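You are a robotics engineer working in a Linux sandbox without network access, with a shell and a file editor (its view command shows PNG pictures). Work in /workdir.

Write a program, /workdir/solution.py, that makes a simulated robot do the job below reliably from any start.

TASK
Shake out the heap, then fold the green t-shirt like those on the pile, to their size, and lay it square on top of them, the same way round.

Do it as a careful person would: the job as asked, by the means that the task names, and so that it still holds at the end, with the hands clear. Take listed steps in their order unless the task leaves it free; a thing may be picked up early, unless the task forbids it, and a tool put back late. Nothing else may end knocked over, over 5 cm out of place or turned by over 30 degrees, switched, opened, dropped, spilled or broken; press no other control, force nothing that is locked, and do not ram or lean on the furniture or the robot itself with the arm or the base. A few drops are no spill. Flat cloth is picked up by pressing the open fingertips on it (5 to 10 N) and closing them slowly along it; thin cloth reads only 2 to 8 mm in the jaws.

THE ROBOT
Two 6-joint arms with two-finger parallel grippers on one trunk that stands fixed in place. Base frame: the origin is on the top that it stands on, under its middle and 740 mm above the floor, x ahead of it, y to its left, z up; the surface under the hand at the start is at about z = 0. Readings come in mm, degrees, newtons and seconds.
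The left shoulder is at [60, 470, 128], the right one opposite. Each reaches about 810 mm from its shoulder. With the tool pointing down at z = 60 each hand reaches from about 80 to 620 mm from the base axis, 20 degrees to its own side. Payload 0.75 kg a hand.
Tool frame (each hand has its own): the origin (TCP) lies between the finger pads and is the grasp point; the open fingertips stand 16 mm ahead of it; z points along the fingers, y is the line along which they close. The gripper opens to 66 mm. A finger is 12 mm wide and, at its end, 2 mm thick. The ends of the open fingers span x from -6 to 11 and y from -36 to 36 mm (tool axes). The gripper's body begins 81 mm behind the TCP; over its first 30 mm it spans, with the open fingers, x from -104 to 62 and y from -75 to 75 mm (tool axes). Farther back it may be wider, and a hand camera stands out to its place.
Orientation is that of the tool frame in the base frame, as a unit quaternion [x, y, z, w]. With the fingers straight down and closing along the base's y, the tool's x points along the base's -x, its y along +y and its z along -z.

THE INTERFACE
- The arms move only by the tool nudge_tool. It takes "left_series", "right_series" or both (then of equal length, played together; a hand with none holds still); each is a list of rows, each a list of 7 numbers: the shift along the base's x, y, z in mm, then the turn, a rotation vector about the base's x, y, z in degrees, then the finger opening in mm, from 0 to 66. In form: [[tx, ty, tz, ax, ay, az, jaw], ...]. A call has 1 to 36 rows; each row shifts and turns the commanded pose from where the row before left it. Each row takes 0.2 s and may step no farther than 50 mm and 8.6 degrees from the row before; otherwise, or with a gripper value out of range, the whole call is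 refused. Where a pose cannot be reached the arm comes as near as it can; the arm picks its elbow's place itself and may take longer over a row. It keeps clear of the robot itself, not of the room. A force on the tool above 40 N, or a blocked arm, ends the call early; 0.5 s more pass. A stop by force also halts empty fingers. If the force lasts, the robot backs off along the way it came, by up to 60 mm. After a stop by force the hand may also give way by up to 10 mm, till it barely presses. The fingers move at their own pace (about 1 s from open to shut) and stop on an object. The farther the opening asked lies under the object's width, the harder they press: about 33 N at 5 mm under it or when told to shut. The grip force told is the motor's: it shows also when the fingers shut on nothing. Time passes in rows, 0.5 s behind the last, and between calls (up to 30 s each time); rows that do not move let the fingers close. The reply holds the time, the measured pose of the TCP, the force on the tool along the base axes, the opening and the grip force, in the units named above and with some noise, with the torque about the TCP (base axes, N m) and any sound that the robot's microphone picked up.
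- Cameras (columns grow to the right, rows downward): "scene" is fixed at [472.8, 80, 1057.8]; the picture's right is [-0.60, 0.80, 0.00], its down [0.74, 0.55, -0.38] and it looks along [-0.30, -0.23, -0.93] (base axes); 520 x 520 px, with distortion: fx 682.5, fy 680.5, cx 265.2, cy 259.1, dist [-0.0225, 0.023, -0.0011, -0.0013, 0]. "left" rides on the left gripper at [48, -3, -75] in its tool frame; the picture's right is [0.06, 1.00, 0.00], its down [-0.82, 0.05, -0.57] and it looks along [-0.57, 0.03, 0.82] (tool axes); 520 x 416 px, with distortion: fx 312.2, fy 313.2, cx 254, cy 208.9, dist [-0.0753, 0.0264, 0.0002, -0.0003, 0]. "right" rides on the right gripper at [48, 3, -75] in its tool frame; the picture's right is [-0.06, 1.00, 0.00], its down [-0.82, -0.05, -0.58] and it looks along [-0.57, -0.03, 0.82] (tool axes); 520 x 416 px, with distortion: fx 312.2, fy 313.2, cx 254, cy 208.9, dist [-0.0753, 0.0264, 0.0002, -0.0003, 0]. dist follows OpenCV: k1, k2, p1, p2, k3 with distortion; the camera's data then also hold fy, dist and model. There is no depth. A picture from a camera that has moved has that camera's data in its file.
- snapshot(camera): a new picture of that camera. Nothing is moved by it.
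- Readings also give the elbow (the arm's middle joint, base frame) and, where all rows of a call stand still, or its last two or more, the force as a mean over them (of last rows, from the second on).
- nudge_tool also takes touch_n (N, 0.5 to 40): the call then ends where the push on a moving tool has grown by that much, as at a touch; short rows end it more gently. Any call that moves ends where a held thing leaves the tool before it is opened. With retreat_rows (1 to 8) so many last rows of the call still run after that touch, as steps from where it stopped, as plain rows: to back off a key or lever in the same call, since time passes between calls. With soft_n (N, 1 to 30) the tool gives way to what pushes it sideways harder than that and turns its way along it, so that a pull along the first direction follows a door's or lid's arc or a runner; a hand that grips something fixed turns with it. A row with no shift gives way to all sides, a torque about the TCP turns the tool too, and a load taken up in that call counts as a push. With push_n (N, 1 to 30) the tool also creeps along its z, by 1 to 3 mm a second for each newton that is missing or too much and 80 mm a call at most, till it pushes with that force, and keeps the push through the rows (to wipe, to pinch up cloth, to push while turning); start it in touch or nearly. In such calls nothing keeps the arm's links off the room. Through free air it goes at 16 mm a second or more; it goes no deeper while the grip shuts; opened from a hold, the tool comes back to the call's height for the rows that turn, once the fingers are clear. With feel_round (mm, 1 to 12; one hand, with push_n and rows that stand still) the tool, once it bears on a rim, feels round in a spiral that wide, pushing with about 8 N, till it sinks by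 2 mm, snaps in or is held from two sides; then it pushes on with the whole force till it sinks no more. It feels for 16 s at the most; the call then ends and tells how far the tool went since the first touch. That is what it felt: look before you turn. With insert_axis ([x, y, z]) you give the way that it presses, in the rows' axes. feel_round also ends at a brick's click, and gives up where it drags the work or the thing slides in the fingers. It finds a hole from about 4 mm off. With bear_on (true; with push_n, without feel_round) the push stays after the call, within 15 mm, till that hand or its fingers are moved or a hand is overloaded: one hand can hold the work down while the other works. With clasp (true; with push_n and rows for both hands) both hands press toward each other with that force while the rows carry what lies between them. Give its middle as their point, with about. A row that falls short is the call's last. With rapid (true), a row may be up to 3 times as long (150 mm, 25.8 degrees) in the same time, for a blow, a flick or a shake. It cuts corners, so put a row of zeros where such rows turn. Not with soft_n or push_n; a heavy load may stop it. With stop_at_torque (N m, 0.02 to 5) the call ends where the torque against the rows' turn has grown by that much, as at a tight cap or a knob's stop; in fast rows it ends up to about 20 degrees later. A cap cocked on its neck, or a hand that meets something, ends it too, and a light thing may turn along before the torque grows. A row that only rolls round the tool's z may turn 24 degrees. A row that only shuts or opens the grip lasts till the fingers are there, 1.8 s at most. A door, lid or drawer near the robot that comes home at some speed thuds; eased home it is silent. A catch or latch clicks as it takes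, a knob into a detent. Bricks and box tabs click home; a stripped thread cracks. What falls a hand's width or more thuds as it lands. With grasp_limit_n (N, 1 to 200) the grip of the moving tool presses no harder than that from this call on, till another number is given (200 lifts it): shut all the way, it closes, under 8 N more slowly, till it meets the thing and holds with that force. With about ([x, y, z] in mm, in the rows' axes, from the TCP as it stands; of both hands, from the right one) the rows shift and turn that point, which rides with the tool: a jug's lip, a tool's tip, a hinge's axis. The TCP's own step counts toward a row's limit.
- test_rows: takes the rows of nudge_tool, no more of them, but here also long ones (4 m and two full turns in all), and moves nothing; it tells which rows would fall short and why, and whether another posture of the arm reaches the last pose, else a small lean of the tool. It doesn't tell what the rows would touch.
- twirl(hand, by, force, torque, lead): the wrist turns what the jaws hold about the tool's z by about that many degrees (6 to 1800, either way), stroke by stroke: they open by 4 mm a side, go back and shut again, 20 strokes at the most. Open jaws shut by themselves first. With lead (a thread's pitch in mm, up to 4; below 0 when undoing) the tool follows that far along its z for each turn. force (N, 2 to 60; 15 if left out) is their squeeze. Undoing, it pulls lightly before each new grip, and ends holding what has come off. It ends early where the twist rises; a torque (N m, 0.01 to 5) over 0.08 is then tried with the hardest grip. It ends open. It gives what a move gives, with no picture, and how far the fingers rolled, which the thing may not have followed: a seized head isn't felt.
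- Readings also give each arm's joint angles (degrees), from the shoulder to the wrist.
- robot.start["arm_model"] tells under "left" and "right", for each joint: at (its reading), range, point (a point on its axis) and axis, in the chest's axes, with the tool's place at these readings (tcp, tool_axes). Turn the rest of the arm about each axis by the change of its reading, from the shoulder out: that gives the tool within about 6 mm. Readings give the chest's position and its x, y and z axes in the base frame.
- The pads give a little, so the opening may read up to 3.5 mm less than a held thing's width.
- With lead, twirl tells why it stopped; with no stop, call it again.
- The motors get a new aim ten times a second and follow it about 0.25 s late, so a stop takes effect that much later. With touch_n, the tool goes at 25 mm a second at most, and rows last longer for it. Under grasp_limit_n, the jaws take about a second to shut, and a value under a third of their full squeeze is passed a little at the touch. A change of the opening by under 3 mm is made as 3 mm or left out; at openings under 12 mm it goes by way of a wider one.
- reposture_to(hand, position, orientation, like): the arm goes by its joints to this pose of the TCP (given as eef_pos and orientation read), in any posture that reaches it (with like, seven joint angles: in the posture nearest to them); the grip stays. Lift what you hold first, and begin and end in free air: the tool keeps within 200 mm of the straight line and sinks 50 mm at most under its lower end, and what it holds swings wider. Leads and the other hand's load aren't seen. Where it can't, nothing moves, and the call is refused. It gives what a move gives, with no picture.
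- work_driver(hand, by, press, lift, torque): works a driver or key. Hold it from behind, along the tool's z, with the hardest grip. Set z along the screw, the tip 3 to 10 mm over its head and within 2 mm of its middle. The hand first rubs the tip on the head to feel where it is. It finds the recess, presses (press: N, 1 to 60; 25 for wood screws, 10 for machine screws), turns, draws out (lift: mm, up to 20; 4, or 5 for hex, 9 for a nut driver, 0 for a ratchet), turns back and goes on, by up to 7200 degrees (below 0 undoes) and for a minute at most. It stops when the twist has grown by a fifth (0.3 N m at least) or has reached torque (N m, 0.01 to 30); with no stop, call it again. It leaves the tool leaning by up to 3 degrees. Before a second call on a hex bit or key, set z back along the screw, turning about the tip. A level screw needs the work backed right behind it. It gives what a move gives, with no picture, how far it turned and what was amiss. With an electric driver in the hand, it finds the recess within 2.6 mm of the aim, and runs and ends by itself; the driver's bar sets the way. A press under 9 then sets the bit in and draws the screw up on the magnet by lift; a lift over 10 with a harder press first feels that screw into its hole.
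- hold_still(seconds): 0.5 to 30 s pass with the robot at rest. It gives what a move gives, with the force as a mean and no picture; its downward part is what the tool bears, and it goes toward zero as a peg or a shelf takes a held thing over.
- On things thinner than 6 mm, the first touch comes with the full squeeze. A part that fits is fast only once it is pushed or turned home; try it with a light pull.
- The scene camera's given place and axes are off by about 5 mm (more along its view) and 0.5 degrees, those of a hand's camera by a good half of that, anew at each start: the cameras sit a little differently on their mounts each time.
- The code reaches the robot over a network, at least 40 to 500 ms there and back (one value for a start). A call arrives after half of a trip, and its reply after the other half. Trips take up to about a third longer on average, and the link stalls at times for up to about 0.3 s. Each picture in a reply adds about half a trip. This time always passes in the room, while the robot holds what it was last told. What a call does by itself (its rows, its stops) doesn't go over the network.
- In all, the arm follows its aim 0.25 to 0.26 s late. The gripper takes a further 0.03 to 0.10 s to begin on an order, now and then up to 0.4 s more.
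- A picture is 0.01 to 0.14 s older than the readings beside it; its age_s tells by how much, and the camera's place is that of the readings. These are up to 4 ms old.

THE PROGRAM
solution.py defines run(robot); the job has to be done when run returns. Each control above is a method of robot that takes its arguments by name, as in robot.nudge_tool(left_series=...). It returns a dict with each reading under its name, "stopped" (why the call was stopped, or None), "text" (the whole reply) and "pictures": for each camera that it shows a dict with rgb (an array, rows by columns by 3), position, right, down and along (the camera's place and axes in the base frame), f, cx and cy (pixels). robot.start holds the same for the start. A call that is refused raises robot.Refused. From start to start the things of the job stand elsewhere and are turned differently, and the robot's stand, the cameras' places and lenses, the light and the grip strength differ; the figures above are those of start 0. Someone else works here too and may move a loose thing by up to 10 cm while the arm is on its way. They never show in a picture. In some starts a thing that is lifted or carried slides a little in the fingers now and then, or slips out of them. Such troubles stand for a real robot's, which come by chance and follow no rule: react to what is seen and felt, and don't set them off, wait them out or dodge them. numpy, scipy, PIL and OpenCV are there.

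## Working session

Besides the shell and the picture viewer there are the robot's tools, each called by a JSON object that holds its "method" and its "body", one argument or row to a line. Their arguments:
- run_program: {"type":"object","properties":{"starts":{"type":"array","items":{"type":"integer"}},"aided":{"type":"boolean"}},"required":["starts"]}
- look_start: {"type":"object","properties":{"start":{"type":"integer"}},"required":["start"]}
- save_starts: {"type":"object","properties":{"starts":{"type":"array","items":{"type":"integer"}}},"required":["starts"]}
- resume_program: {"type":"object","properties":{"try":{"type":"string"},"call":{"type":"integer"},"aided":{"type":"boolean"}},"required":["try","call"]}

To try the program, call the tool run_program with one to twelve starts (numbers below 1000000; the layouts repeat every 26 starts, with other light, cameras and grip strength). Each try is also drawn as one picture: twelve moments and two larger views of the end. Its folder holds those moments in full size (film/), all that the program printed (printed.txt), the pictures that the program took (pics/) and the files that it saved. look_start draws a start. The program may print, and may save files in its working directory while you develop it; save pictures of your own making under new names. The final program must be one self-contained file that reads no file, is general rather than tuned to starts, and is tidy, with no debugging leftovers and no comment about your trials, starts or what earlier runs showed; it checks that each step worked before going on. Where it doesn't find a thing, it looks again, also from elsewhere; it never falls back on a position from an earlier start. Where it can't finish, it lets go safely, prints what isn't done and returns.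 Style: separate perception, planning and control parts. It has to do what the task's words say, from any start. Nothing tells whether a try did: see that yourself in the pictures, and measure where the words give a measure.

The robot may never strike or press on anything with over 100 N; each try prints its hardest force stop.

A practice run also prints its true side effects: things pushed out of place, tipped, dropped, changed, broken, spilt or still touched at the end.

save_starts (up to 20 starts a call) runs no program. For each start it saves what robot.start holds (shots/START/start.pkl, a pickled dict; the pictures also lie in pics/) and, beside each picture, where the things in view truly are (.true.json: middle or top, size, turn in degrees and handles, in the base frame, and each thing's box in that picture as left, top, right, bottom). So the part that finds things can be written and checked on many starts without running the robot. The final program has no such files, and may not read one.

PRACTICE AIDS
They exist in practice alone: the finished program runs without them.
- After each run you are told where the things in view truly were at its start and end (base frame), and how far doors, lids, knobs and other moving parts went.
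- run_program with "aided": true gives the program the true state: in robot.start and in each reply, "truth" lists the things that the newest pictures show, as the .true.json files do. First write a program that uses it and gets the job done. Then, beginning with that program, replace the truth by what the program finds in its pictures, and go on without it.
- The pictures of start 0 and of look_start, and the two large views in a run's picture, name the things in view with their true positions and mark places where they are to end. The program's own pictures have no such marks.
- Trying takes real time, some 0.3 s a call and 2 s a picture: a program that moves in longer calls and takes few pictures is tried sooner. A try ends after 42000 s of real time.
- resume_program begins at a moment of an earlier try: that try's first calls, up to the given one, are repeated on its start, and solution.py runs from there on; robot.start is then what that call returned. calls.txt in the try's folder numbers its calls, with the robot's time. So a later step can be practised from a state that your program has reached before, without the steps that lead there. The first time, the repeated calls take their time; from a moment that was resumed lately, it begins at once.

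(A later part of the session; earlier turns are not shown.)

View /workdir/view/a.png

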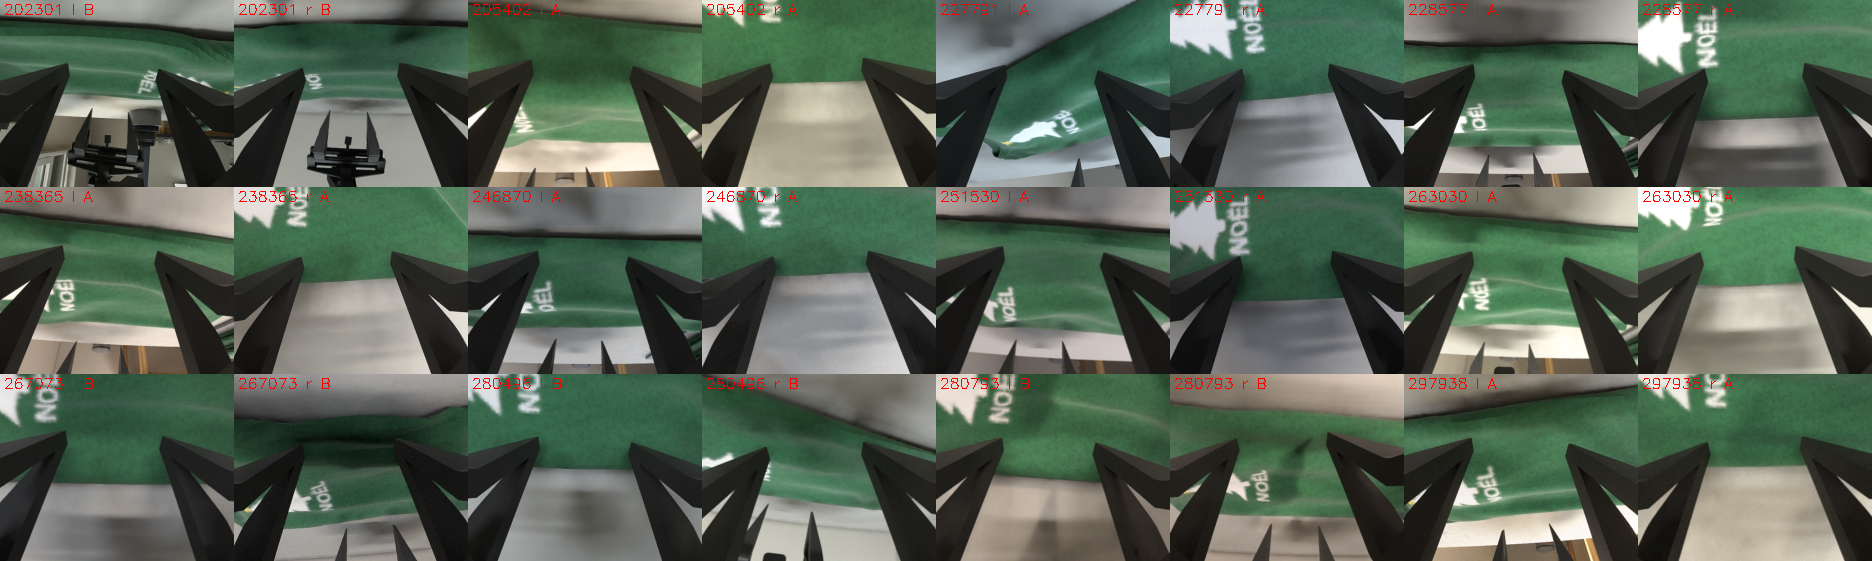

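```bash
cd /workdir; wc -l src/*.py; cat src/e_task.py
```

```text
  105 src/a_base.py
  381 src/b_see.py
  347 src/c_plan.py
  188 src/c_ways.py
  203 src/d_move.py
  138 src/dev.py
  530 src/e_task.py
 1892 total

# ----------------------------------------------------------------------------- looking

def ring(centre, radius, height):
    return at(centre + np.vstack([share * radius * direction(np.arange(0, 360, 22.5)) for share in (1, 0.6)]), height)


@dataclass
class Sighting:
    """The top of the pile as one hand saw it from above."""

    hand: str
    pose: np.ndarray
    top: Cloth
    box: Box


class Eyes:
    """Finds the pile and the shirt, moving a hand's camera where the scene camera does not suffice."""

    LOOKOUTS = [(300, 270), (300, -270), (130, 250), (130, -250), (300, 0)]

    def __init__(self, hands, planner):
        self.hands, self.planner = hands, planner
        self.offsets = {hand: [] for hand in HANDS}
        self.sighting = None

    def from_above(self, points):
        """Brings a hand's camera over these points; returns that hand."""
        views = {hand: self.planner.viewpoint(hand, points) for hand in HANDS}
        for hand in sorted((hand for hand in HANDS if views[hand][0] < FORBIDDEN), key=lambda hand: views[hand][0]):
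            with suppress(Setback):
                self.hands.rest(**{hand: views[hand][1]})
                return hand
        raise Setback("no hand can look there")

    def likely_piles(self):
        """Places where the pile may be: where it was last, then wherever green cloth with a print shows."""
        def pictures():
            self.hands.rest()
            yield from map(self.hands.camera, ("scene",) + HANDS)
            for place in self.LOOKOUTS:
                yield self.hands.camera(self.from_above(ring(np.array(place), 130, PILE_TOP)))

        if self.planner.pile is not None:
            yield at(self.planner.pile.grid(30), PILE_TOP)
        for camera in pictures():
            for cloth in printed_things(camera, PILE_TOP):
                yield ring(cloth.centre, 130, PILE_TOP)

    def sight_pile(self, points):
        """The best of a few looks at the pile from above these points; None if it is not there."""
        best, fewest = None, 300
        for attempt in range(4):
            hand, middle = self.from_above(points), points.mean(0)[:2]
            found = printed_things(self.hands.camera(hand), PILE_TOP - 12)
            top = min(found, key=lambda cloth: norm(cloth.centre - middle), default=None)
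            if top is None:
                break
            points = ring(top.centre, 140, PILE_TOP)
            if top.star is not None:
                box = Box(top.outline, heading(top.upward()))
                faults = len(top.hidden) + 3 * max(0, norm(box.origin - middle) - 35)
                if faults < fewest and area(top.mask) > 0.75 * box.size.prod() and box.size.max() < 300:
                    best, fewest = Sighting(hand, self.hands.aim[hand], top, box), faults
                points = at(box.grid(20 + 10 * attempt), PILE_TOP)
            if fewest < 20:
                break
        return best

    def star_under(self, hand, place):
        """Where a hand finds the star on the pile from close above this place; None if it cannot."""
        for _ in range(3):
            cost, pose = self.planner.hover(hand, at(place, PILE_TOP))
            if cost >= FORBIDDEN:
                break
            self.hands.rest(**{hand: pose})
            view = TopView(self.hands.camera(hand), PILE_TOP)
            expected, place = place, find_star(view, view.seen & (norm(MAP_POINTS - place) < 90))
            if place is None or norm(place - expected) < 20:
                return place
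        return None

    def find_pile(self):
        """The pile's box. As every camera is a little off, it is placed by the mean of those that see its print."""
        for sighting in filter(None, map(self.sight_pile, self.likely_piles())):
            box, stars, turn = sighting.box, [], 0
            self.planner.pile = box
            for hand in HANDS[::1 if box.origin[1] > 0 else -1]:
                with suppress(Setback):
                    star = self.star_under(hand, stars[0] if stars else sighting.top.star)
                    stars += [] if star is None else [star]
            self.hands.rest()
            for top in printed_things(self.hands.camera("scene"), PILE_TOP):
                if top.star is not None and norm(top.star - sighting.top.star) < 70:
                    stars.append(top.star)
                    whole = Box(top.outline, box.angle)
                    if len(top.hidden) < 100 and abs(whole.size - box.size).max() < 20:
                        turn = 0.8 * (whole.angle - box.angle)
            if stars:
                self.sighting = sighting
                return box.moved(np.mean(stars, 0) - sighting.top.star, turn)
        raise GiveUp("the pile was not found")

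    def top_of_pile(self):
        """What lies on the pile now, seen from where the bare pile was last seen."""
        hand, box = self.sighting.hand, self.sighting.box
        self.hands.rest(**{hand: self.sighting.pose})
        view = TopView(self.hands.camera(hand), PILE_TOP + 15)
        found = [Cloth(view, green) for green in regions(view.green, 12000)]
        if not found:
            raise Setback("the pile is not where it was seen")
        return min(found, key=lambda cloth: norm(cloth.centre - box.origin))

    def table_view(self, camera, height):
        """A top view with the pile blanked out."""
        view, corners = TopView(camera, height), self.planner.pile.corners(PILE_MARGIN)
        eye, level = camera.position[:2], camera.position[2]
        shadow = np.vstack([corners, eye + (corners - eye) * (level - height) / (level - PILE_TOP)])
        blank = region_of(cv2.convexHull(shadow.astype(np.float32))[:, 0])
        view.green &= ~blank
        view.seen &= ~blank
        return view

    def find_shirt(self, height):
        """The shirt as it lies on the table; None if it is not there."""
        self.hands.rest()
        view, pile = self.table_view(self.hands.camera("scene"), height), self.planner.pile
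        for extra_looks, place in enumerate(self.LOOKOUTS[::-1] + [None]):
            found = regions(view.green, 9000)
            if found:
                shirt = Cloth(view, found[0])
                hidden = shirt.hidden[(abs(pile.local(shirt.hidden)) > pile.size / 2 + 22).any(1)]
                if len(hidden) < 40 or extra_looks >= 3:
                    return shirt
                place = hidden[np.argmin(norm(hidden - hidden.mean(0)))]
            if place is None:
                return None
            with suppress(Setback):
                hand = self.from_above(ring(np.array(place), 110, height))
                camera = self.hands.camera(hand)
                register(camera, self.hands.pose(hand)[:3], view, place)
                view.fill_from(self.table_view(camera, height))

    def usual_offset(self, hand):
        """Where the scene camera has things, less where this hand has found them so far."""
        return np.median(self.offsets[hand][-3:], axis=0) if self.offsets[hand] else np.zeros(2)

    def offset(self, hand, view, focus):
        """Where the view has the cloth under this hand, less where the hand finds it."""
        offset, agreement = local_offset(self.hands.camera(hand), view, focus, self.usual_offset(hand))
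        if agreement > 0.55:
            self.offsets[hand].append(offset)
            return offset
        now = self.table_view(self.hands.camera("scene"), view.height)
        if area(now.green & view.seen & ~grow(view.green, 8)) > 600:
            raise Setback("the cloth is not where it was seen")
        return self.usual_offset(hand)


# ----------------------------------------------------------------------------- the job

ATTEMPTS, SPREAD_STEPS = 5, 30
LAY_HEIGHTS = -16, -30, 6, -22, -6  # changes to the spreading stroke, tried in turn until the collar lies open
TRIAL_SPAN, TRIAL_STRAIN, LOOSE_GRIPS = 260, 24, (12, 6, 3)
TUCK_STRIDES, STACK_STRIDES = (1, 1), (1, 2, 3, 3, 2, 1, 1, 1, 1)
DRIFT = -10.0, -4.0      # how far off its aim the shirt tends to come to lie on the pile
TURN_LAG = 3             # and how far it tends to fall short of its turn
EASY_COST = 150          # above this, the pile is better slid nearer for the stacking
PUSH_JAW, GLIDE = 50, 1  # the opening for that, and the force on the table


def stages(ways, which):
    return {hand: way[which] for hand, way in ways.items()}


class Job:
    def __init__(self, robot):
        self.planner = Planner(robot.start)
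        self.hands = Hands(robot, self.planner)
        self.eyes = Eyes(self.hands, self.planner)
        self.lifted = False           # whether the shirt has left the heap that it was found in
        self.stacked = False          # whether it was last let go on the pile
        self.pile_home = None         # where the pile belongs and how it looked there, while it is slid aside
        self.drift = np.array(DRIFT)  # how far off its aim the shirt comes to lie on the pile

    @property
    def pile_side(self):
        return int(np.sign(self.planner.pile.origin[1]))

    @property
    def pile_hand(self):
        return HANDS[self.pile_side < 0]

    @property
    def strip_width(self):
        return min(self.planner.pile.size[1], WIDEST_STRIP)

    @property
    def stacking_aim(self):
        return self.planner.pile.moved(-self.drift, -TURN_LAG * self.pile_side)

    def room(self, x):
        """How far the table is free toward the pile's side, at this distance ahead."""
        points = self.planner.pile.grid(count=25)
        return np.min(self.pile_side * points[:, 1] + np.maximum(abs(points[:, 0] - x) - 70, 0))

    def cheapest(self, alternatives, lowest=FORBIDDEN):
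        best = None
        for holds in alternatives:
            if sum(hold.price for hold in holds.values()) < lowest:
                cost, ways = self.planner.carry(holds)
                if cost < lowest:
                    lowest, best = cost, (ways, holds)
        if best is None:
            raise Setback("the shirt lies out of reach")
        return best

    def take(self, view, alternatives, anchored=False):
        """Pinches the cloth by the cheapest of some holds; returns the hands' poses from there on.

        The ways follow the cloth as the hands find it; anchored ones keep their planned ends.
        """
        ways, holds = self.cheapest(alternatives)
        self.hands.rest(**stages(ways, 0))
        self.hands.move({hand: shifted(way[1], -self.eyes.usual_offset(hand)) for hand, way in ways.items()})
        for hand, way in ways.items() if view else ():
            share = np.clip(np.linspace(1.5, -1.5, len(way)), 0, 1)[:, None] if anchored else 1
            way[:, :2] -= share * self.eyes.offset(hand, view, way[1, :2])
        self.hands.pinch(stages(ways, 2), holds)
        self.lifted, self.stacked = True, False
        for hand, way in ways.items():
            way[:, 2] += 0.8 * np.clip(self.hands.pose(hand)[2] - way[2, 2] - 1, -10, 10)
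        return stages(ways, slice(3, None))

    def put(self, ways, strides=()):
        """Carries the cloth to the end of the ways and lets go; the last legs are steered, each in so many strides."""
        self.hands.carry(stages(ways, slice(-2 - len(strides))))
        for leg, count in enumerate(strides, -3 - len(strides)):
            for share in np.arange(1, count + 1) / count:
                self.hands.steer({hand: blend(way[leg], way[leg + 1], share) for hand, way in ways.items()})
        self.hands.let_go({hand: way[-2:] + self.hands.aim[hand] - way[-3] for hand, way in ways.items()})

    def shake_and_put(self, ways, count, shakes):
        """Carries the cloth up, shakes it, and lays it down along so many last points of its track."""
        self.hands.carry(stages(ways, slice(-count - 2)), step=44)
        self.hands.shake(shakes)
        self.put(stages(ways, slice(-count - 2, None)))

    def hang(self, shirt, grips, goal, hang):
        ways = self.take(shirt.view, plan_hang(grips, goal, hang), anchored=True)
        self.shake_and_put(ways, len(hang.way), hang.shakes)

    # Shaking out

    def lanes(self, hand, grip):
        """Ways for one hand to lay the shirt out across the table, away from the pile."""
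        x, side = 260, self.pile_side
        return [plan_drag(hand, replace(grip, price=grip.price + (540 - start - end) / 2),
                          np.array([x, side * start]), np.array([x, -side * end]))
                for end in (410, 220, 150) for start in (min(130, self.room(x) - 50), 40)]

    def drag_out(self, view, grips):
        alternatives = [lane for grip in grips for hand in HANDS for lane in self.lanes(hand, grip)]
        alternatives.sort(key=lambda holds: sum(hold.price for hold in holds.values()))
        self.shake_and_put(self.take(view, alternatives, anchored=True), len(DRAG_WAY) - 1, 2)

    def drag_by_corner(self, shirt):
        """Lays the shirt out by a corner that sticks out, best one on the pile's side, where the last drag began."""
        def merit(tip):
            return norm(tip[0] - shirt.centre) + 60 * tip[1] + 0.3 * self.pile_side * tip[0][1]

        tips = sorted(shirt.tips() + [(point, 0) for point in shirt.diagonal()], key=merit, reverse=True)
        grips = [replace(tip_grip(shirt, tip[0]), price=merit(tips[0]) - merit(tip)) for tip in tips[:6]]
        self.drag_out(shirt.view, grips)

    def hang_by_corners(self, shirt, corners, hang=None):
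        """Lays the shirt out from two corners, with what lay underneath on top; returns a frame on their line."""
        left, right = sorted(corners, key=lambda point: -point[1])
        hang = hang or line_hang(np.clip(norm(left - right) + 30, 200, DIAGONAL - 10))
        bulk_ahead = Frame(right, heading(left - right)).local(shirt.centre)[1] < -40
        x = 430 if bulk_ahead else np.interp(hang.span, (280, 450), (135, 170))
        y = self.pile_side * min(-40, self.room(x) - hang.span / 2 - 45, self.room(280) - 240)
        goal = Frame((x, y), 0 if bulk_ahead else 180)
        self.hang(shirt, [tip_grip(shirt, tip, 25) for tip in (left, right)], goal, hang)
        return goal

    def hang_by_sleeves(self, shirt, tips, upward, higher):
        """Shakes the shirt by its sleeves and lays it down face up, with a stroke back that draws out its collar."""
        collar_ahead = wrap(heading(tips[0] - tips[1]) - heading(upward)) > 0
        x = 275 if collar_ahead else 225
        goal = Frame((x, self.pile_side * np.clip(self.room(x) - 262, -120, -60)), 0 if collar_ahead else 180)
        self.hang(shirt, [tip_grip(shirt, tip) for tip in tips], goal, spread_hang(higher))

    def take_off_pile(self):
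        """Draws the shirt off the pile, by a pinch toward where it juts out over that."""
        pile, box, bare = self.planner.pile, self.eyes.sighting.box, self.eyes.sighting.top.view
        top = self.eyes.top_of_pile()
        added = top.mask & top.view.green & bare.seen & ~grow(bare.green, 4)
        if area(added) < 1500 and not self.stacked:
            raise GiveUp("the shirt was not found")
        place = pile.world(np.clip(box.local(MAP_POINTS[added].mean(0)), -60, 60)) if added.any() else pile.origin
        self.drag_out(None, [Hold(at([place], PILE_TOP + 5), pile.angle, unit(pile.origin - place))])

    def untangle(self):
        """Steps that bring out both sleeves, face up, from any tangle; each is sent the shirt as it then lies.

        Laid out from its diagonal, the shirt is a triangle with a sleeve at its apex. If one end of
        that line was a bunch instead of a corner, the other end and the apex are the hem's corners.
        """
        shirt = yield
        while True:
            for _ in range(4):
                if shirt.length() < DIAGONAL - 45:
                    self.drag_by_corner(shirt)
                    shirt = yield
            line = self.hang_by_corners(shirt, shirt.diagonal())
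            shirt = yield
            if shirt.star is None and shirt.lies_open():
                line = self.hang_by_corners(shirt, shirt.triangle(line)[1:])
                shirt = yield
            apex, near, far = shirt.triangle(line)
            hem_ends = [end for end in (near, far) if abs(norm(end - apex) - HEM_WIDTH + 10) < 40]
            if shirt.star is not None or shirt.lies_open():
                length = np.clip(norm(far - apex) + 30, 200, 2 * SLEEVE_OUT + 5)
                self.hang_by_corners(shirt, (apex, far), line_hang(length))
            elif hem_ends:
                self.hang_by_corners(shirt, (apex, max(hem_ends, key=shirt.sharpness)), HEM_HANG)
            else:
                self.drag_by_corner(shirt)
            shirt = yield

    def spread(self):
        """Shakes the shirt out until it lies face up; returns it with frames on its hem and its chest."""
        lays, setbacks, untangling = 0, 0, None
        for _ in range(SPREAD_STEPS):
            shirt = self.eyes.find_shirt(4)
            sleeves = shirt and shirt.sleeves()
            try:
                if shirt is None:
                    self.take_off_pile()
                elif setbacks >= (2 if self.lifted else 3):
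                    self.drag_by_corner(shirt)
                elif not self.lifted:
                    self.hang_by_sleeves(shirt, shirt.diagonal(), self.planner.pile.along, 0)
                elif ends := shirt.ends():
                    return shirt, *ends
                elif sleeves and lays < len(LAY_HEIGHTS):
                    lays, untangling = lays + 1, None
                    self.hang_by_sleeves(shirt, *sleeves, LAY_HEIGHTS[lays - 1])
                else:
                    if untangling is None or shirt.tee():
                        lays, untangling = 0, self.untangle()
                        next(untangling)
                    untangling.send(shirt)
                setbacks = 0
            except Setback:
                setbacks, untangling = setbacks + 1, None
                self.recover()
        raise GiveUp("the shirt could not be spread out")

    def recover(self):
        """Lays out on the table whatever a hand still holds, and gets the hands clear."""
        holding = sorted(filter(self.hands.holds, HANDS), key=lambda hand: hand == self.pile_hand)
        if holding and self.hands.aim[holding[0]][2] > PILE_TOP:
            hand = holding[0]
            with suppress(Setback):
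                self.hands.get_clear([other for other in HANDS if other != hand])
                ways = self.cheapest(self.lanes(hand, Hold(at([(260, 100 * SIDE[hand])], 150), 0, None)))[0]
                self.hands.rest(**stages(ways, -len(DRAG_WAY) - 2))
                self.shake_and_put(stages(ways, slice(-len(DRAG_WAY) - 2, None)), len(DRAG_WAY) - 1, 2)
        self.hands.get_clear()

    # Folding

    def fold_first_side(self, shirt, hem, chest):
        """Folds one side under, and lays the shirt across the table with its collar to the right."""
        half = self.strip_width / 2
        middle = np.mean([-STAR_ASIDE, chest.local(shirt.collar(chest.angle))[1, 1] + COLLAR_ASIDE])
        shoulder = shirt.end(chest, middle - half - SHOULDER_SPARE, 1)
        shoulder -= max(chest.local(shoulder)[0] - SHOULDER_AHEAD, 0) * chest.along
        grips = [line_grip(shirt.end(hem, -half - HEM_SPARE, -1), hem.along, HEM_DEEPER),
                 line_grip(shoulder, -chest.along)]
        side = self.pile_side
        goal = Frame((260 - 25 * side - half, side * min(-87 - 8 * side, self.room(260) - 240 + 12 * side)), 180)
        near, far = sorted((grip.track[0, :2] for grip in grips), key=lambda point: point[0])
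        pull = max(TRIAL_SPAN - norm(far - near), 0) * unit(far - near)
        hang = line_hang(SIDE_LENGTH - HEM_DEEPER)
        grips = [led(grip, pull * (grip.track[0, 0] > near[0])) for grip in grips]
        ways = self.take(shirt.view, plan_hang(grips, goal, hang), anchored=True)
        self.trial_pull(stages(ways, 0))
        self.shake_and_put(ways, len(hang.way), hang.shakes)

    def trial_pull(self, poses):
        """Draws hem and shoulder apart; if the cloth resists, the shoulder's pinch has caught a layer underneath."""
        pinches, slack = dict(self.hands.aim), self.hands.strain()
        self.hands.carry(poses)
        for force in LOOSE_GRIPS:
            if self.hands.strain() - slack > TRIAL_STRAIN:
                self.hands.loosen("right", force)
        if self.hands.strain() - slack > TRIAL_STRAIN:
            self.hands.move({hand: shifted(pose, 0.3 * (pinches[hand] - pose)[:2]) for hand, pose in poses.items()})
            self.hands.get_clear(["right"])
            raise Setback("the fingers caught a layer too many")

    def folded_so_far(self, height, least, most, fill):
        """The shirt, if it lies straight across the table, face up and with a width between these."""
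        shirt = self.eyes.find_shirt(height)
        if shirt is not None and shirt.star is not None and area(shirt.print) > 1800 and shirt.upward()[1] < -0.8:
            edge = shirt.long_edge(-90, -1)
            length, width = np.ptp(edge.local(shirt.outline), axis=0)
            if 385 < length < 465 and least < width < most and area(shirt.mask) > fill * length * width:
                return shirt, edge
        raise Setback("a side did not fold straight")

    def fold_second_side(self):
        """Tucks the other side under, along a line that weighs the shirt's middle against the strip's width."""
        shirt, edge = self.folded_so_far(6, 270, 365, 0.68)
        corner = edge.local(shirt.extreme(unit(edge.across - 1.3 * edge.along)))[1]
        collar = shirt.collar(edge.angle)
        neck = edge.local(collar)[:, 1].mean() if collar else edge.local(shirt.star)[1] - STAR_ASIDE

        def grip(middle, spare, way, deeper):
            half = self.strip_width / 2 + spare
            line = 0.6 * (middle + half) + 0.4 * 2 * half + TUCK_SPARE
            return line_grip(shirt.end(edge, line, way), -way * edge.along, deeper)

        grips = [grip(corner - HEM_WIDTH / 2, HEM_SPARE, -1, TUCK_DEEPER), grip(neck, SHOULDER_SPARE, 1, 0)]
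        self.put(self.take(shirt.view, plan_tuck(grips, edge.across)), TUCK_STRIDES)

    # Stacking

    def touching_pile(self, plan):
        """The pile hand's poses for a plan that is meant to touch the pile; the hand goes to hover over its start."""
        hand, pile, self.planner.pile = self.pile_hand, self.planner.pile, None
        try:
            way = self.cheapest(plan)[0][hand]
        finally:
            self.planner.pile = pile
        self.hands.rest(**{hand: way[0]})
        self.hands.move({hand: way[1]})
        return way[2:]

    def push_pile(self, distance, turn):
        hand, pile = self.pile_hand, self.planner.pile
        way = self.touching_pile(plan_push(hand, pile, distance, turn))
        self.hands.touch({hand: way[0]}, {hand: PUSH_JAW})
        self.pile_home = self.pile_home or (pile, self.eyes.sighting)
        self.hands.move({hand: way[:-2] + self.hands.aim[hand] - way[0]}, step=7, push_n=GLIDE)
        self.planner.pile = slid(pile, distance, turn)
        self.hands.ease([hand])
        self.hands.move({hand: np.vstack([way[-2:], shifted(way[-1], (0, 0, 50))])})

    def push_needed(self, fold):
        """How the pile has to slide and turn for the hand from the other side to reach over it."""
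        pile = self.planner.pile
        way = -self.pile_side * np.sign(pile.across[1])
        most = np.clip(way * wrap(pile.angle - 180 * (pile.along[0] < 0)) + 14, 0, 28)
        limits = (EASY_COST, FORBIDDEN) if pile.corners()[:, 0].min() > 120 else (FORBIDDEN,)
        try:
            for limit, distance in itertools.product(limits, [0, *range(30, 166, 15)]):
                turn = -way * min(0.3 * distance, most)
                self.planner.pile = slid(pile, way * max(distance - 22, 0), turn)
                if limit == FORBIDDEN or self.room(280) > 105:
                    with suppress(Setback):
                        self.cheapest(plan_stacking(*fold, self.stacking_aim), limit)
                        return way * distance, turn
        finally:
            self.planner.pile = pile
        self.drift[:] = DRIFT
        raise Setback("the pile is out of reach")

    def stack(self):
        for _ in range(4):
            self.planner.pile = pile = self.eyes.find_pile()
            strip = self.folded_so_far(10, self.strip_width - 25, self.strip_width + 28, 0.82)[0]
            fold = cross_fold(strip, pile)
            distance, turn = self.push_needed(fold)
            if not distance:
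                plan = plan_stacking(*fold, self.stacking_aim)
                self.put(self.take(strip.view, plan, anchored=True), STACK_STRIDES)
                self.stacked = True
                return
            self.push_pile(distance, turn)
        raise GiveUp("the pile could not be brought within reach")

    def check_pile(self):
        fit, pile = Fit(self.eyes.top_of_pile(), self.eyes.sighting.box), self.planner.pile
        self.drift += fit.shift @ pile.axes
        if not fit.neat:
            raise Setback("the shirt does not lie neatly on the pile")
        if norm(pile.world(fit.outline) - self.planner.arms[self.pile_hand].shoulder[:2]).min() < ARM_FOOT[0][0] + 5:
            raise Setback("the shirt leans on the foot of an arm")

    def restore_pile(self):
        """Slides the pile back to where it was found, and checks that from where it was seen then."""
        if self.pile_home is None:
            return
        home, self.eyes.sighting = self.pile_home
        for _ in range(3):
            pile = self.planner.pile
            self.push_pile(pile.local(home.origin)[1], wrap(home.angle - pile.angle))
            astray = Box(self.eyes.top_of_pile().outline, 0).origin - self.eyes.sighting.box.origin
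            self.planner.pile = home.moved(astray)
            if abs(astray @ home.across) < 32:
                return
        raise GiveUp("the pile is not back in its place")

    def do(self):
        self.hands.get_clear()
        self.planner.pile = self.eyes.find_pile()
        for _ in range(ATTEMPTS):
            try:
                self.fold_first_side(*self.spread())
                self.fold_second_side()
                self.stack()
                return self.check_pile()
            except Setback as setback:
                print("Starting over:", setback)
                self.recover()
        raise GiveUp("the shirt does not lie neatly folded on the pile")


def run(robot):
    job = Job(robot)
    for step in (job.do, job.hands.get_clear, job.restore_pile, job.hands.get_clear, job.hands.rest):
        try:
            step()
        except (GiveUp, Setback, robot.Refused) as reason:
            print("Not done:", reason)
```

```bash
cd /workdir; cat src/a_base.py; cat tools/hov.py
```

```text
"""Shakes out a t-shirt, folds it like those on the pile and lays it on top of them.

The heap is lifted by its sleeves, shaken and laid down face up. One side after the other is folded
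under, to the width of the pile. The strip is then lifted by its cross fold and laid on the pile
with the hem end underneath. Each result is looked at; after a setback the shirt is shaken out anew.

Lengths are in mm and angles in degrees, in the robot's base frame.
"""
import copy
import itertools
import re
from contextlib import suppress
from dataclasses import dataclass, replace
from functools import cache

import cv2
import numpy as np
from scipy.ndimage import map_coordinates
from scipy.optimize import least_squares
from scipy.spatial.transform import Rotation

HANDS = ("left", "right")
SIDE = {"left": 1, "right": -1}

# The flat shirt, measured from the star on its print, which sits a little to the left of its middle.
STAR_ASIDE, COLLAR_AHEAD, COLLAR_ASIDE, SHOULDER_AHEAD, SLEEVE_OUT = 10, 82, 54, 62, 232
HEM_WIDTH, BODY_WIDTH = 304, 310
SIDE_LENGTH = 404  # from the hem to a shoulder
DIAGONAL = 500     # from a corner of the hem to the opposite sleeve's tip
PRINT_ASIDE = 4    # of the whole print, to the left of the middle
PILE_TOP = 50.0


class Setback(Exception):
    """A step did not work; the job goes on from a new look."""


class GiveUp(Exception):
    """The job cannot be finished."""


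# ----------------------------------------------------------------------------- geometry

def norm(v):
    return np.linalg.norm(v, axis=-1)


def unit(v):
    return np.asarray(v, float) / max(norm(v), 1e-9)


def direction(angle):
    return np.stack([np.cos(np.radians(angle)), np.sin(np.radians(angle))], -1)


def heading(v):
    return np.degrees(np.arctan2(v[1], v[0]))


def wrap(angle):
    return (angle + 180) % 360 - 180


def at(xy, z):
    """Points on the table's plan, given a height."""
    xy = np.asarray(xy, float)[..., :2]
    return np.concatenate([xy, np.broadcast_to(z, xy.shape[:-1])[..., None]], -1)


class Frame:
    """Plane coordinates: along an axis, and to the left of it."""

    def __init__(self, origin, angle):
        self.origin, self.angle = np.asarray(origin, float), float(angle)
        self.along, self.across = self.axes = direction(np.array([angle, angle + 90]))

    def world(self, local):
        return self.origin + np.asarray(local, float) @ self.axes

    def local(self, world):
        return (np.asarray(world, float) - self.origin) @ self.axes.T

    def moved(self, shift, turn=0.0):
        other = copy.copy(self)
        Frame.__init__(other, self.origin + shift, self.angle + turn)
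        return other


class Box(Frame):
    """The smallest rectangle round some points; its axis is the one nearest to the given angle."""

    def __init__(self, points, angle):
        found = cv2.minAreaRect(np.asarray(points, np.float32))[2]
        super().__init__((0, 0), angle + (found - angle + 45) % 90 - 45)
        local = self.local(points)
        self.origin, self.size = self.world((local.min(0) + local.max(0)) / 2), np.ptp(local, axis=0)

    def corners(self, margin=0):
        return self.world(np.array([(1, 1), (-1, 1), (-1, -1), (1, -1)]) * (self.size / 2 + margin))

    def grid(self, margin=0, count=7):
        """Points spread evenly over the rectangle."""
        steps = np.linspace(-1, 1, count)
        return self.world(np.array(list(itertools.product(steps, steps))) * (self.size / 2 + margin))

"""hov.py runs: hand pictures before the cross fold's pinches"""
import sys,re,ast,cv2,numpy as np
from rec import G,load
from pk import packets
from tri2 import pics,cam
from geo import sheet
ev=ast.literal_eval
def hovers(p):
    P=dict(pics(p['d'])); k=int(re.findall(r'LOOK #(\d+) c',p['pre'])[-1]); c=load(f"{p['d']}/look_{k:03d}.png"); c.view.height=10; out=[]
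    for n,f,o,e,g in re.findall(r'offset #(\d+) (\[.*?\]) (\[.*?\]) exp (\[.*?\]) agree (\S+)',p['tail']): out.append((cam(P[int(n)]),np.array(ev(f)),np.array(ev(o if float(g)>.55 else e)),np.array(ev(e)),P[int(n)].split('_')[-1][0]))
    return c,out
if __name__=='__main__':
  ims=[]
  for p in [p for r in sys.argv[1:] for p in packets(r)]:
    for c,f,o,e,h in hovers(p)[1]:
        im=cv2.resize(c.rgb[...,::-1],None,fx=.45,fy=.45,interpolation=cv2.INTER_AREA); cv2.putText(im,f"{p['s']} {h} {'AB'[p['B']]}",(3,14),0,.5,(0,0,255),1); ims.append(im)
  cv2.imwrite('/workdir/view/a.png',sheet(ims,8))
```

```bash
cd /workdir; cat src/b_see.py
```

```text
# ----------------------------------------------------------------------------- perception

CELL = 2.0
MAP_CORNER = np.array([-160.0, -560.0])
MAP_POINTS = MAP_CORNER + CELL * np.stack(np.meshgrid(np.arange(400), np.arange(560)), -1)


def disc(radius):
    size = 2 * int(round(radius / CELL)) + 1
    return cv2.getStructuringElement(cv2.MORPH_ELLIPSE, (size, size))


def grow(mask, radius):
    """Widens a map region, or shrinks it for a negative radius."""
    operation = cv2.dilate if radius > 0 else cv2.erode
    return operation(mask.astype(np.uint8), disc(abs(radius))) > 0


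def area(mask):
    return mask.sum() * CELL ** 2


def regions(mask, least):
    """The connected parts of a map region that have at least this area, largest first."""
    _, labels, stats, _ = cv2.connectedComponentsWithStats(mask.astype(np.uint8))
    sizes = stats[1:, cv2.CC_STAT_AREA] * CELL ** 2
    return [labels == i + 1 for i in np.argsort(-sizes) if sizes[i] >= least]


def outline_of(mask):
    contours, _ = cv2.findContours(mask.astype(np.uint8), cv2.RETR_EXTERNAL, cv2.CHAIN_APPROX_NONE)
    return MAP_CORNER + CELL * max(contours, key=cv2.contourArea)[:, 0]


def region_of(polygon):
    mask = np.zeros(MAP_POINTS.shape[:2], np.uint8)
    cv2.fillPoly(mask, [np.round((polygon - MAP_CORNER) / CELL).astype(np.int32)], 1)
    return mask > 0


def sample(layer, points):
    cells = (np.asarray(points, float).reshape(-1, 2) - MAP_CORNER) / CELL
    return map_coordinates(layer.astype(np.float32, copy=False), cells.T[::-1], order=1, mode="nearest")


def is_green(rgb):
    r, g, b = np.moveaxis(rgb.astype(np.float32), -1, 0)
    rest = (r + b) / 2
    return ((g - rest) > 0.11 * (g + rest + 15)) & (g > r)


def yellowness(rgb):
    r, g, b = np.moveaxis(rgb.astype(np.float32), -1, 0)
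    return (np.minimum(r, g) - b) / (r + g + b + 30)


def warmth(rgb):
    r, _, b = np.moveaxis(rgb.astype(np.float32), -1, 0)
    return (r - b) / (r + b + 10)


def behind_fingers(u, v):
    """Whether the open fingers hide these normalised points of a hand camera's picture."""
    return (v > -0.29 + 0.28 * (abs(u) - 0.3)) & (abs(u) > 0.26 + 0.26 * (v + 0.25))


class Camera:
    """A picture and where it was taken from."""

    def __init__(self, picture, on_hand):
        self.rgb, self.on_hand = np.asarray(picture["rgb"]), on_hand
        self.position = np.array(picture["position"], float)
        self.axes = np.array([picture[k] for k in ("right", "down", "along")], float)
        self.focal = np.array([picture["f"], picture.get("fy", picture["f"])], float)
        self.centre = np.array([picture["cx"], picture["cy"]], float)
        self.distortion = np.array(picture.get("dist", [0] * 5), float)

    def top_view(self, height):
        """The picture laid on the map at this height, and which cells it shows."""
        local = (at(MAP_POINTS, height) - self.position) @ self.axes.T
        depth = np.maximum(local[..., 2], 1e-3)
        u, v = np.clip(local[..., 0] / depth, -2, 2), np.clip(local[..., 1] / depth, -2, 2)
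        k1, k2, p1, p2, k3 = self.distortion
        r2 = u * u + v * v
        gain = 1 + r2 * (k1 + r2 * (k2 + r2 * k3))
        bent = np.stack([u * gain + 2 * p1 * u * v + p2 * (r2 + 2 * u * u),
                         v * gain + 2 * p2 * u * v + p1 * (r2 + 2 * v * v)], -1)
        pixels = (self.centre + self.focal * bent).astype(np.float32)
        shown = ((pixels > 1) & (pixels < np.array(self.rgb.shape[1::-1]) - 2)).all(-1) & (r2 < 2)
        if self.on_hand:
            shown &= ~behind_fingers(u, v) & (norm(MAP_POINTS - self.position[:2]) < 2 * (self.position[2] - height))
        return cv2.remap(self.rgb, pixels, None, cv2.INTER_LINEAR), shown

    def cloth_edge_rays(self):
        """Directions to points on the edges of green cloth."""
        green = is_green(cv2.GaussianBlur(self.rgb, (0, 0), 1.2)).astype(np.uint8)
        green = cv2.morphologyEx(green, cv2.MORPH_OPEN, np.ones((3, 3)))
        green = cv2.morphologyEx(green, cv2.MORPH_CLOSE, np.ones((9, 9)))
        contours, _ = cv2.findContours(green, cv2.RETR_LIST, cv2.CHAIN_APPROX_NONE)
        pixels = np.vstack([np.zeros((1, 2))] + [c[::3, 0] for c in contours if cv2.contourArea(c) > 1500])
        matrix = np.array([[self.focal[0], 0, self.centre[0]], [0, self.focal[1], self.centre[1]], [0, 0, 1]])
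        flat = cv2.undistortPoints(pixels[:, None], matrix, self.distortion)[:, 0]
        inside = ((pixels > 5) & (pixels < np.array(self.rgb.shape[1::-1]) - 6)).all(-1)
        return at(flat[inside & ~behind_fingers(1.08 * flat[:, 0], flat[:, 1] + 0.02)], 1.0) @ self.axes


class TopView:
    """What pictures show of one level, on the map. The dark robot and wooden furniture hide parts of it."""

    def __init__(self, camera, height=2.0):
        self.height = height
        self.rgb, shown = camera.top_view(height)
        self.green = grow(grow(is_green(self.rgb) & shown, -2), 2)
        light, warm = self.rgb.mean(-1), cv2.GaussianBlur(warmth(self.rgb), (0, 0), 2)
        bare = shown & ~self.green
        self.table_light = np.percentile(light[bare], 60) if bare.any() else 255.0
        dark = bare & (light < 0.42 * self.table_light)
        self.seen = shown & ~grow(grow(dark, -4), 6)
        if not camera.on_hand:
            wood = bare & ~dark & (warm > np.percentile(warm[self.seen & ~grow(self.green, 10)], 10) + 0.12)
            self.seen &= ~grow(grow(grow(wood, -14), 70), -44)
            for body in regions(grow(dark, -2), 2000):
                self.seen &= ~grow(region_of(outline_of(grow(grow(body, 30), -28))) & bare, 8)

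    def fill_from(self, other):
        new = other.seen & ~grow(self.seen, -6)
        self.rgb[new], self.green[new] = other.rgb[new], other.green[new]
        self.seen |= new

    def edge_distance(self):
        """Distance to the edge of the green, negative inside."""
        inside = self.green.astype(np.uint8)
        distance = cv2.distanceTransform(1 - inside, cv2.DIST_L2, 5) - cv2.distanceTransform(inside, cv2.DIST_L2, 5)
        return cv2.GaussianBlur(np.clip(distance, -500, 500) * CELL, (0, 0), 1)


def find_star(view, within):
    """The middle of the print's yellow star, if it shows in this region."""
    yellow = cv2.GaussianBlur(yellowness(view.rgb), (0, 0), 1.5) * within
    return MAP_POINTS[regions(yellow > 0.7 * yellow.max(), 0)[0]].mean(0) if yellow.max() > 0.1 else None


class Cloth:
    """One green thing in a top view: its region, outline and print."""

    def __init__(self, view, green):
        self.view = view
        closed = region_of(outline_of(grow(grow(green, 34), -34)))
        self.print = np.zeros_like(green)
        light = view.rgb.mean(-1)
        for gap in regions(closed & ~green & view.seen, 500):
            rim = grow(gap, 4) & ~gap
            if green[rim].mean() > 0.68 and np.percentile(light[gap], 60) > 0.9 * view.table_light:
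                self.print |= gap
        self.star = find_star(view, grow(closed, -6) & grow(view.seen, 4))
        self.outline = outline_of(green | grow(self.print, 2))
        self.mask = region_of(self.outline)
        self.centre = MAP_POINTS[self.mask].mean(0)
        self.hidden = MAP_POINTS[grow(self.mask, 8) & ~self.mask & ~view.seen]

    def extreme(self, towards, near=None, within=np.inf):
        """The point of the outline that lies farthest in a direction, if need be near a place."""
        points = self.outline
        if near is not None:
            distance = norm(points - near)
            points = points[distance <= max(within, distance.min() + 10)]
        reach = points @ towards
        return points[reach > reach.max() - 1.5].mean(0)

    def collar(self, angle):
        """The left and the right tip of the collar, if they show about this way from the print's star; or None."""
        frame = Frame(self.star, angle)
        for _ in range(2):
            left, right = (self.extreme(frame.along, frame.world((COLLAR_AHEAD, side * COLLAR_ASIDE)), 38)
                           for side in (1, -1))
            middle = (left + right) / 2
            frame = Frame(self.star, heading(unit(middle - self.star) + direction(heading(left - right) - 90)))
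        return (left, right) if 85 < norm(left - right) < 128 and 52 < norm(middle - self.star) < 100 else None

    def end(self, frame, across, way):
        """Where a line beside the frame's axis leaves the cloth, ahead or behind."""
        local = frame.local(self.outline)
        miss = abs(local[:, 1] - across)
        return frame.world((way * (way * local[miss < miss.min() + 3, 0]).max(), across))

    def long_edge(self, angle, side):
        """A frame on the line that touches this side of the cloth near both of its ends."""
        for _ in range(2):
            frame = Frame(self.centre, angle)
            along, across = frame.local(self.outline).T
            ends = [self.outline[np.argmax(np.where(zone, side * across, -np.inf))]
                    for zone in (along < along.min() + 110, along > along.max() - 130)]
            angle = heading(ends[1] - ends[0])
        return Frame(np.mean(ends, 0), angle)

    def inward(self, point, radius=36):
        """The direction from a point of the outline into the cloth."""
        nearby = MAP_POINTS[self.mask]
        return unit(nearby[norm(nearby - point) < radius].mean(0) - point)

    def sharpness(self, points):
        """How sharp a corner the outline has at these points: 0 where it is straight, 1 at a right angle."""
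        kernel = disc(22).astype(np.float32)
        return (0.53 - sample(cv2.filter2D(self.mask.astype(np.float32), -1, kernel / kernel.sum()), points)) / 0.25

    def tips(self):
        """The corners of the outline and how sharp they are (0 to 1)."""
        sharpness, found = self.sharpness(self.outline), []
        for i in np.argsort(-sharpness):
            if sharpness[i] > 0.24 and all(norm(self.outline[i] - p) > 30 for p, _ in found):
                found.append((self.outline[i], min(1.0, sharpness[i])))
        return found

    def diagonal(self):
        """The two sharp corners that lie farthest apart, the left one first; of a T, a sleeve and a hem corner."""
        if tee := self.tee():
            (left, _), hem = tee
            return left, max(hem.world([(0, HEM_WIDTH / 2), (0, -HEM_WIDTH / 2)]), key=lambda point: norm(point - left))
        tips = self.tips() + [(self.extreme(towards), 0) for towards in direction(np.array([90, -90]))]
        pair = max(itertools.combinations(tips, 2), key=lambda p: norm(p[0][0] - p[1][0]) + 40 * (p[0][1] + p[1][1]))
        return sorted((point for point, _ in pair), key=lambda point: -point[1])

    def length(self):
        return 2 * cv2.minEnclosingCircle(self.outline.astype(np.float32))[1]

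    def lies_open(self):
        return area(self.mask) > 74000 and self.length() > DIAGONAL - 35

    def triangle(self, line):
        """The corner that lies farthest behind a line across the cloth, and the line's ends, the nearer one first."""
        apex = self.extreme(-line.along)
        ends = [self.extreme(unit(way * line.across + line.along), line.world((0, 230 * way)), 120) for way in (1, -1)]
        return apex, *sorted(ends, key=lambda end: norm(end - apex))

    def upward(self):
        """The direction in which the print's tree points to its star."""
        printed = MAP_POINTS[grow(self.mask, -4) & ~self.view.green & (norm(MAP_POINTS - self.star) < 40)]
        return unit((self.star - printed).sum(0))

    def sleeve_tips(self):
        """Two corners that lie like the sleeves' tips on both sides of the star, the left one first; or None."""
        if self.star is None:
            return None
        tips = [point for point, _ in self.tips() if -90 < norm(point - self.star) - SLEEVE_OUT < 35]
        pairs = [(a, b) for a, b in itertools.combinations(tips, 2) if norm(a - b) > 402
                 and unit(a - self.star) @ unit(b - self.star) < -0.8 and abs(unit(a - b) @ self.upward()) < 0.5]
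        pair = max(pairs, key=lambda p: norm(p[0] - p[1]), default=None)
        return pair and sorted(pair, key=lambda point: -point[1])

    def hem(self, chest):
        """A frame on the middle of the hem, if that lies open and straight behind a frame on the chest."""
        left, right = (self.extreme(unit(side * chest.across - 1.3 * chest.along)) for side in (1, -1))
        hem = Frame((left + right) / 2, heading(left - right) - 90)
        ahead, aside = chest.local(hem.origin)
        fits = abs(norm(left - right) - HEM_WIDTH) < 35 and abs(aside) < 70 and ahead < -65
        return hem if fits and abs(hem.local(self.end(hem, 0, -1))[0]) < 25 else None

    def tee(self):
        """The sleeves' tips, the left one first, and a frame on the hem, if the outline is that of a T; or None."""
        if area(self.mask) < 56000:
            return None
        tips = sorted((point for point, _ in self.tips()), key=lambda point: -point[1])
        for left, right in sorted(itertools.combinations(tips, 2), key=lambda pair: -norm(pair[0] - pair[1])):
            for turn in (-90, 90) if abs(norm(left - right) - 2 * SLEEVE_OUT + 10) < 45 else ():
                chest = Frame((left + right) / 2, heading(left - right) + turn)
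                hem = self.hem(chest)
                if hem and abs(wrap(hem.angle - chest.angle)) < 15 and abs(hem.local(chest.origin)[1]) < 35:
                    return (left, right), hem
        return None

    def sleeves(self):
        """The sleeves' tips and the direction of the collar, if they are spread out and the print shows; or None."""
        if tips := self.sleeve_tips():
            return tips, self.upward()
        tee = self.tee()
        return (tee[0], tee[1].along) if tee and area(self.print) > 600 else None

    def ends(self):
        """Frames on the middle of the hem and on the star, if hem and collar lie open between the sleeves; or None."""
        tips = self.sleeve_tips()
        if tips is None:
            return None
        across = unit(tips[0] - tips[1])
        chest = Frame(self.star, heading(self.upward() - across * (across @ self.upward())))
        hem, collar = self.hem(chest), self.collar(chest.angle)
        if hem and collar:
            low, high = sorted(chest.local(self.end(chest, aside, 1))[0] for aside in (95, -95))
            if 26 < low < chest.local(collar)[:, 0].mean() - 6 and high < 76:
                return hem, chest
        return None


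def printed_things(camera, height):
    """The green things with a print on top that a picture shows."""
    view = TopView(camera, height)
    return [cloth for cloth in (Cloth(view, green) for green in regions(view.green, 8000)) if area(cloth.print) > 1800]


class Fit:
    """How a folded shirt lies on the box of the bare pile, seen from above together with that."""

    TOLERANCE, MOST_POKING, MOST_SKEW, MOST_STAR_SHIFT = 25, 15.5, 10, 32

    def __init__(self, top, box):
        self.outline = box.local(top.outline)
        self.shift, self.neat = np.zeros(2), False
        size = Box(top.outline, box.angle).size
        if top.star is None or area(top.print) < 2500 or area(top.mask) < 0.76 * size.prod():
            return
        sides = np.hstack([self.outline, -self.outline]).T
        jutting = np.maximum(sides.max(1).reshape(2, 2) - box.size / 2, 0)
        poking = sides.max(1) - np.percentile(sides, 90, axis=1)
        skew = abs(wrap(heading(top.star - MAP_POINTS[top.print].mean(0)) - box.angle))
        star_shift = norm(box.local(top.star) - (size[0] / 2 - COLLAR_AHEAD, PRINT_ASIDE))
        if skew < 2 * self.MOST_SKEW:
            self.shift = 0.3 * (jutting[0] - jutting[1])
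        self.neat = (max(jutting.max(), *abs(size - box.size)) < self.TOLERANCE and poking.max() < self.MOST_POKING
                     and skew < self.MOST_SKEW and star_shift < self.MOST_STAR_SHIFT)


def local_offset(camera, view, focus, expected):
    """Where the view has the cloth's edges near the focus less where a hand camera has them, and how many agree."""
    rays = camera.cloth_edge_rays()
    rays = rays[rays[:, 2] < -0.5 * norm(rays)]
    points = (camera.position + rays * ((view.height - camera.position[2]) / rays[:, 2:]))[:, :2] + expected
    points = points[sample(grow(view.seen, -4), points) > 0.5]
    distance = norm(points - focus)
    if np.count_nonzero(distance < 90) < 8:
        return expected, 0.0
    weight = np.exp(-((distance - distance.min()) / max(32, 1.2 * distance.min())) ** 2)
    weight /= weight.sum()
    shifts = np.array(list(itertools.product(np.arange(-39, 40, 1.5), repeat=2)))
    errors = abs(sample(view.edge_distance(), points + shifts[:, None]).reshape(len(shifts), -1))
    best = np.argmin(np.log1p((errors / 2.5) ** 2) @ weight + (norm(shifts) / 26) ** 2)
    return expected + shifts[best], (errors[best] < 5) @ weight


def register(camera, tip, view, focus):
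    """Corrects a hand camera's pose so that the cloth's edges in its picture match the view.

    Returns where the fingertips are on the map less where they are read, and the share of the
    edges near the focus that agree.
    """
    rays = camera.cloth_edge_rays()
    rays = rays[rays[:, 2] < -0.45 * norm(rays)]
    distance, seen = view.edge_distance(), grow(view.seen, -8)

    def pose(change):
        turn = Rotation.from_rotvec(change[3:], degrees=True).as_matrix()
        return tip + change[:3] + turn @ (camera.position - tip), turn

    def ground(change, rays):
        position, turn = pose(change)
        turned = rays @ turn.T
        return (position + turned * ((view.height - position[2]) / turned[:, 2:]))[:, :2]

    points = ground(np.zeros(6), rays)
    scope = max(170.0, camera.position[2])
    usable = (norm(points - focus) < scope) & (sample(seen, points) > 0.5)
    rays, points = rays[usable], points[usable]
    if len(rays) < 12:
        return None, 0.0
    weight = np.exp(-norm(points - focus) / (0.4 * scope)) + 0.05
    weight *= 60 / weight.sum()
    spread = np.array([14, 14, 5, 3.5, 3.5, 3.5])

    def misfit(change):
        error = sample(distance, ground(change, rays)) / 2.5
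        return np.r_[np.sign(error) * np.sqrt(weight * np.log1p(error ** 2)), change / spread]

    shifts = np.array(list(itertools.product(range(-36, 37, 4), repeat=2)), float)
    errors = sample(distance, points + shifts[:, None]).reshape(len(shifts), -1)
    coarse = np.minimum(abs(errors), 14) @ weight + 0.04 * norm(shifts) ** 2
    starts = [np.zeros(6), np.r_[shifts[np.argmin(coarse)], 0, 0, 0, 0]]
    best = min((least_squares(misfit, s + 0.01, x_scale=spread, diff_step=None, max_nfev=40) for s in starts),
               key=lambda result: result.cost).x
    agreement = (abs(sample(distance, ground(best, rays))) < 6) @ weight / weight.sum()
    camera.position, turn = pose(best)
    camera.axes = camera.axes @ turn.T
    return best[:3], agreement
```

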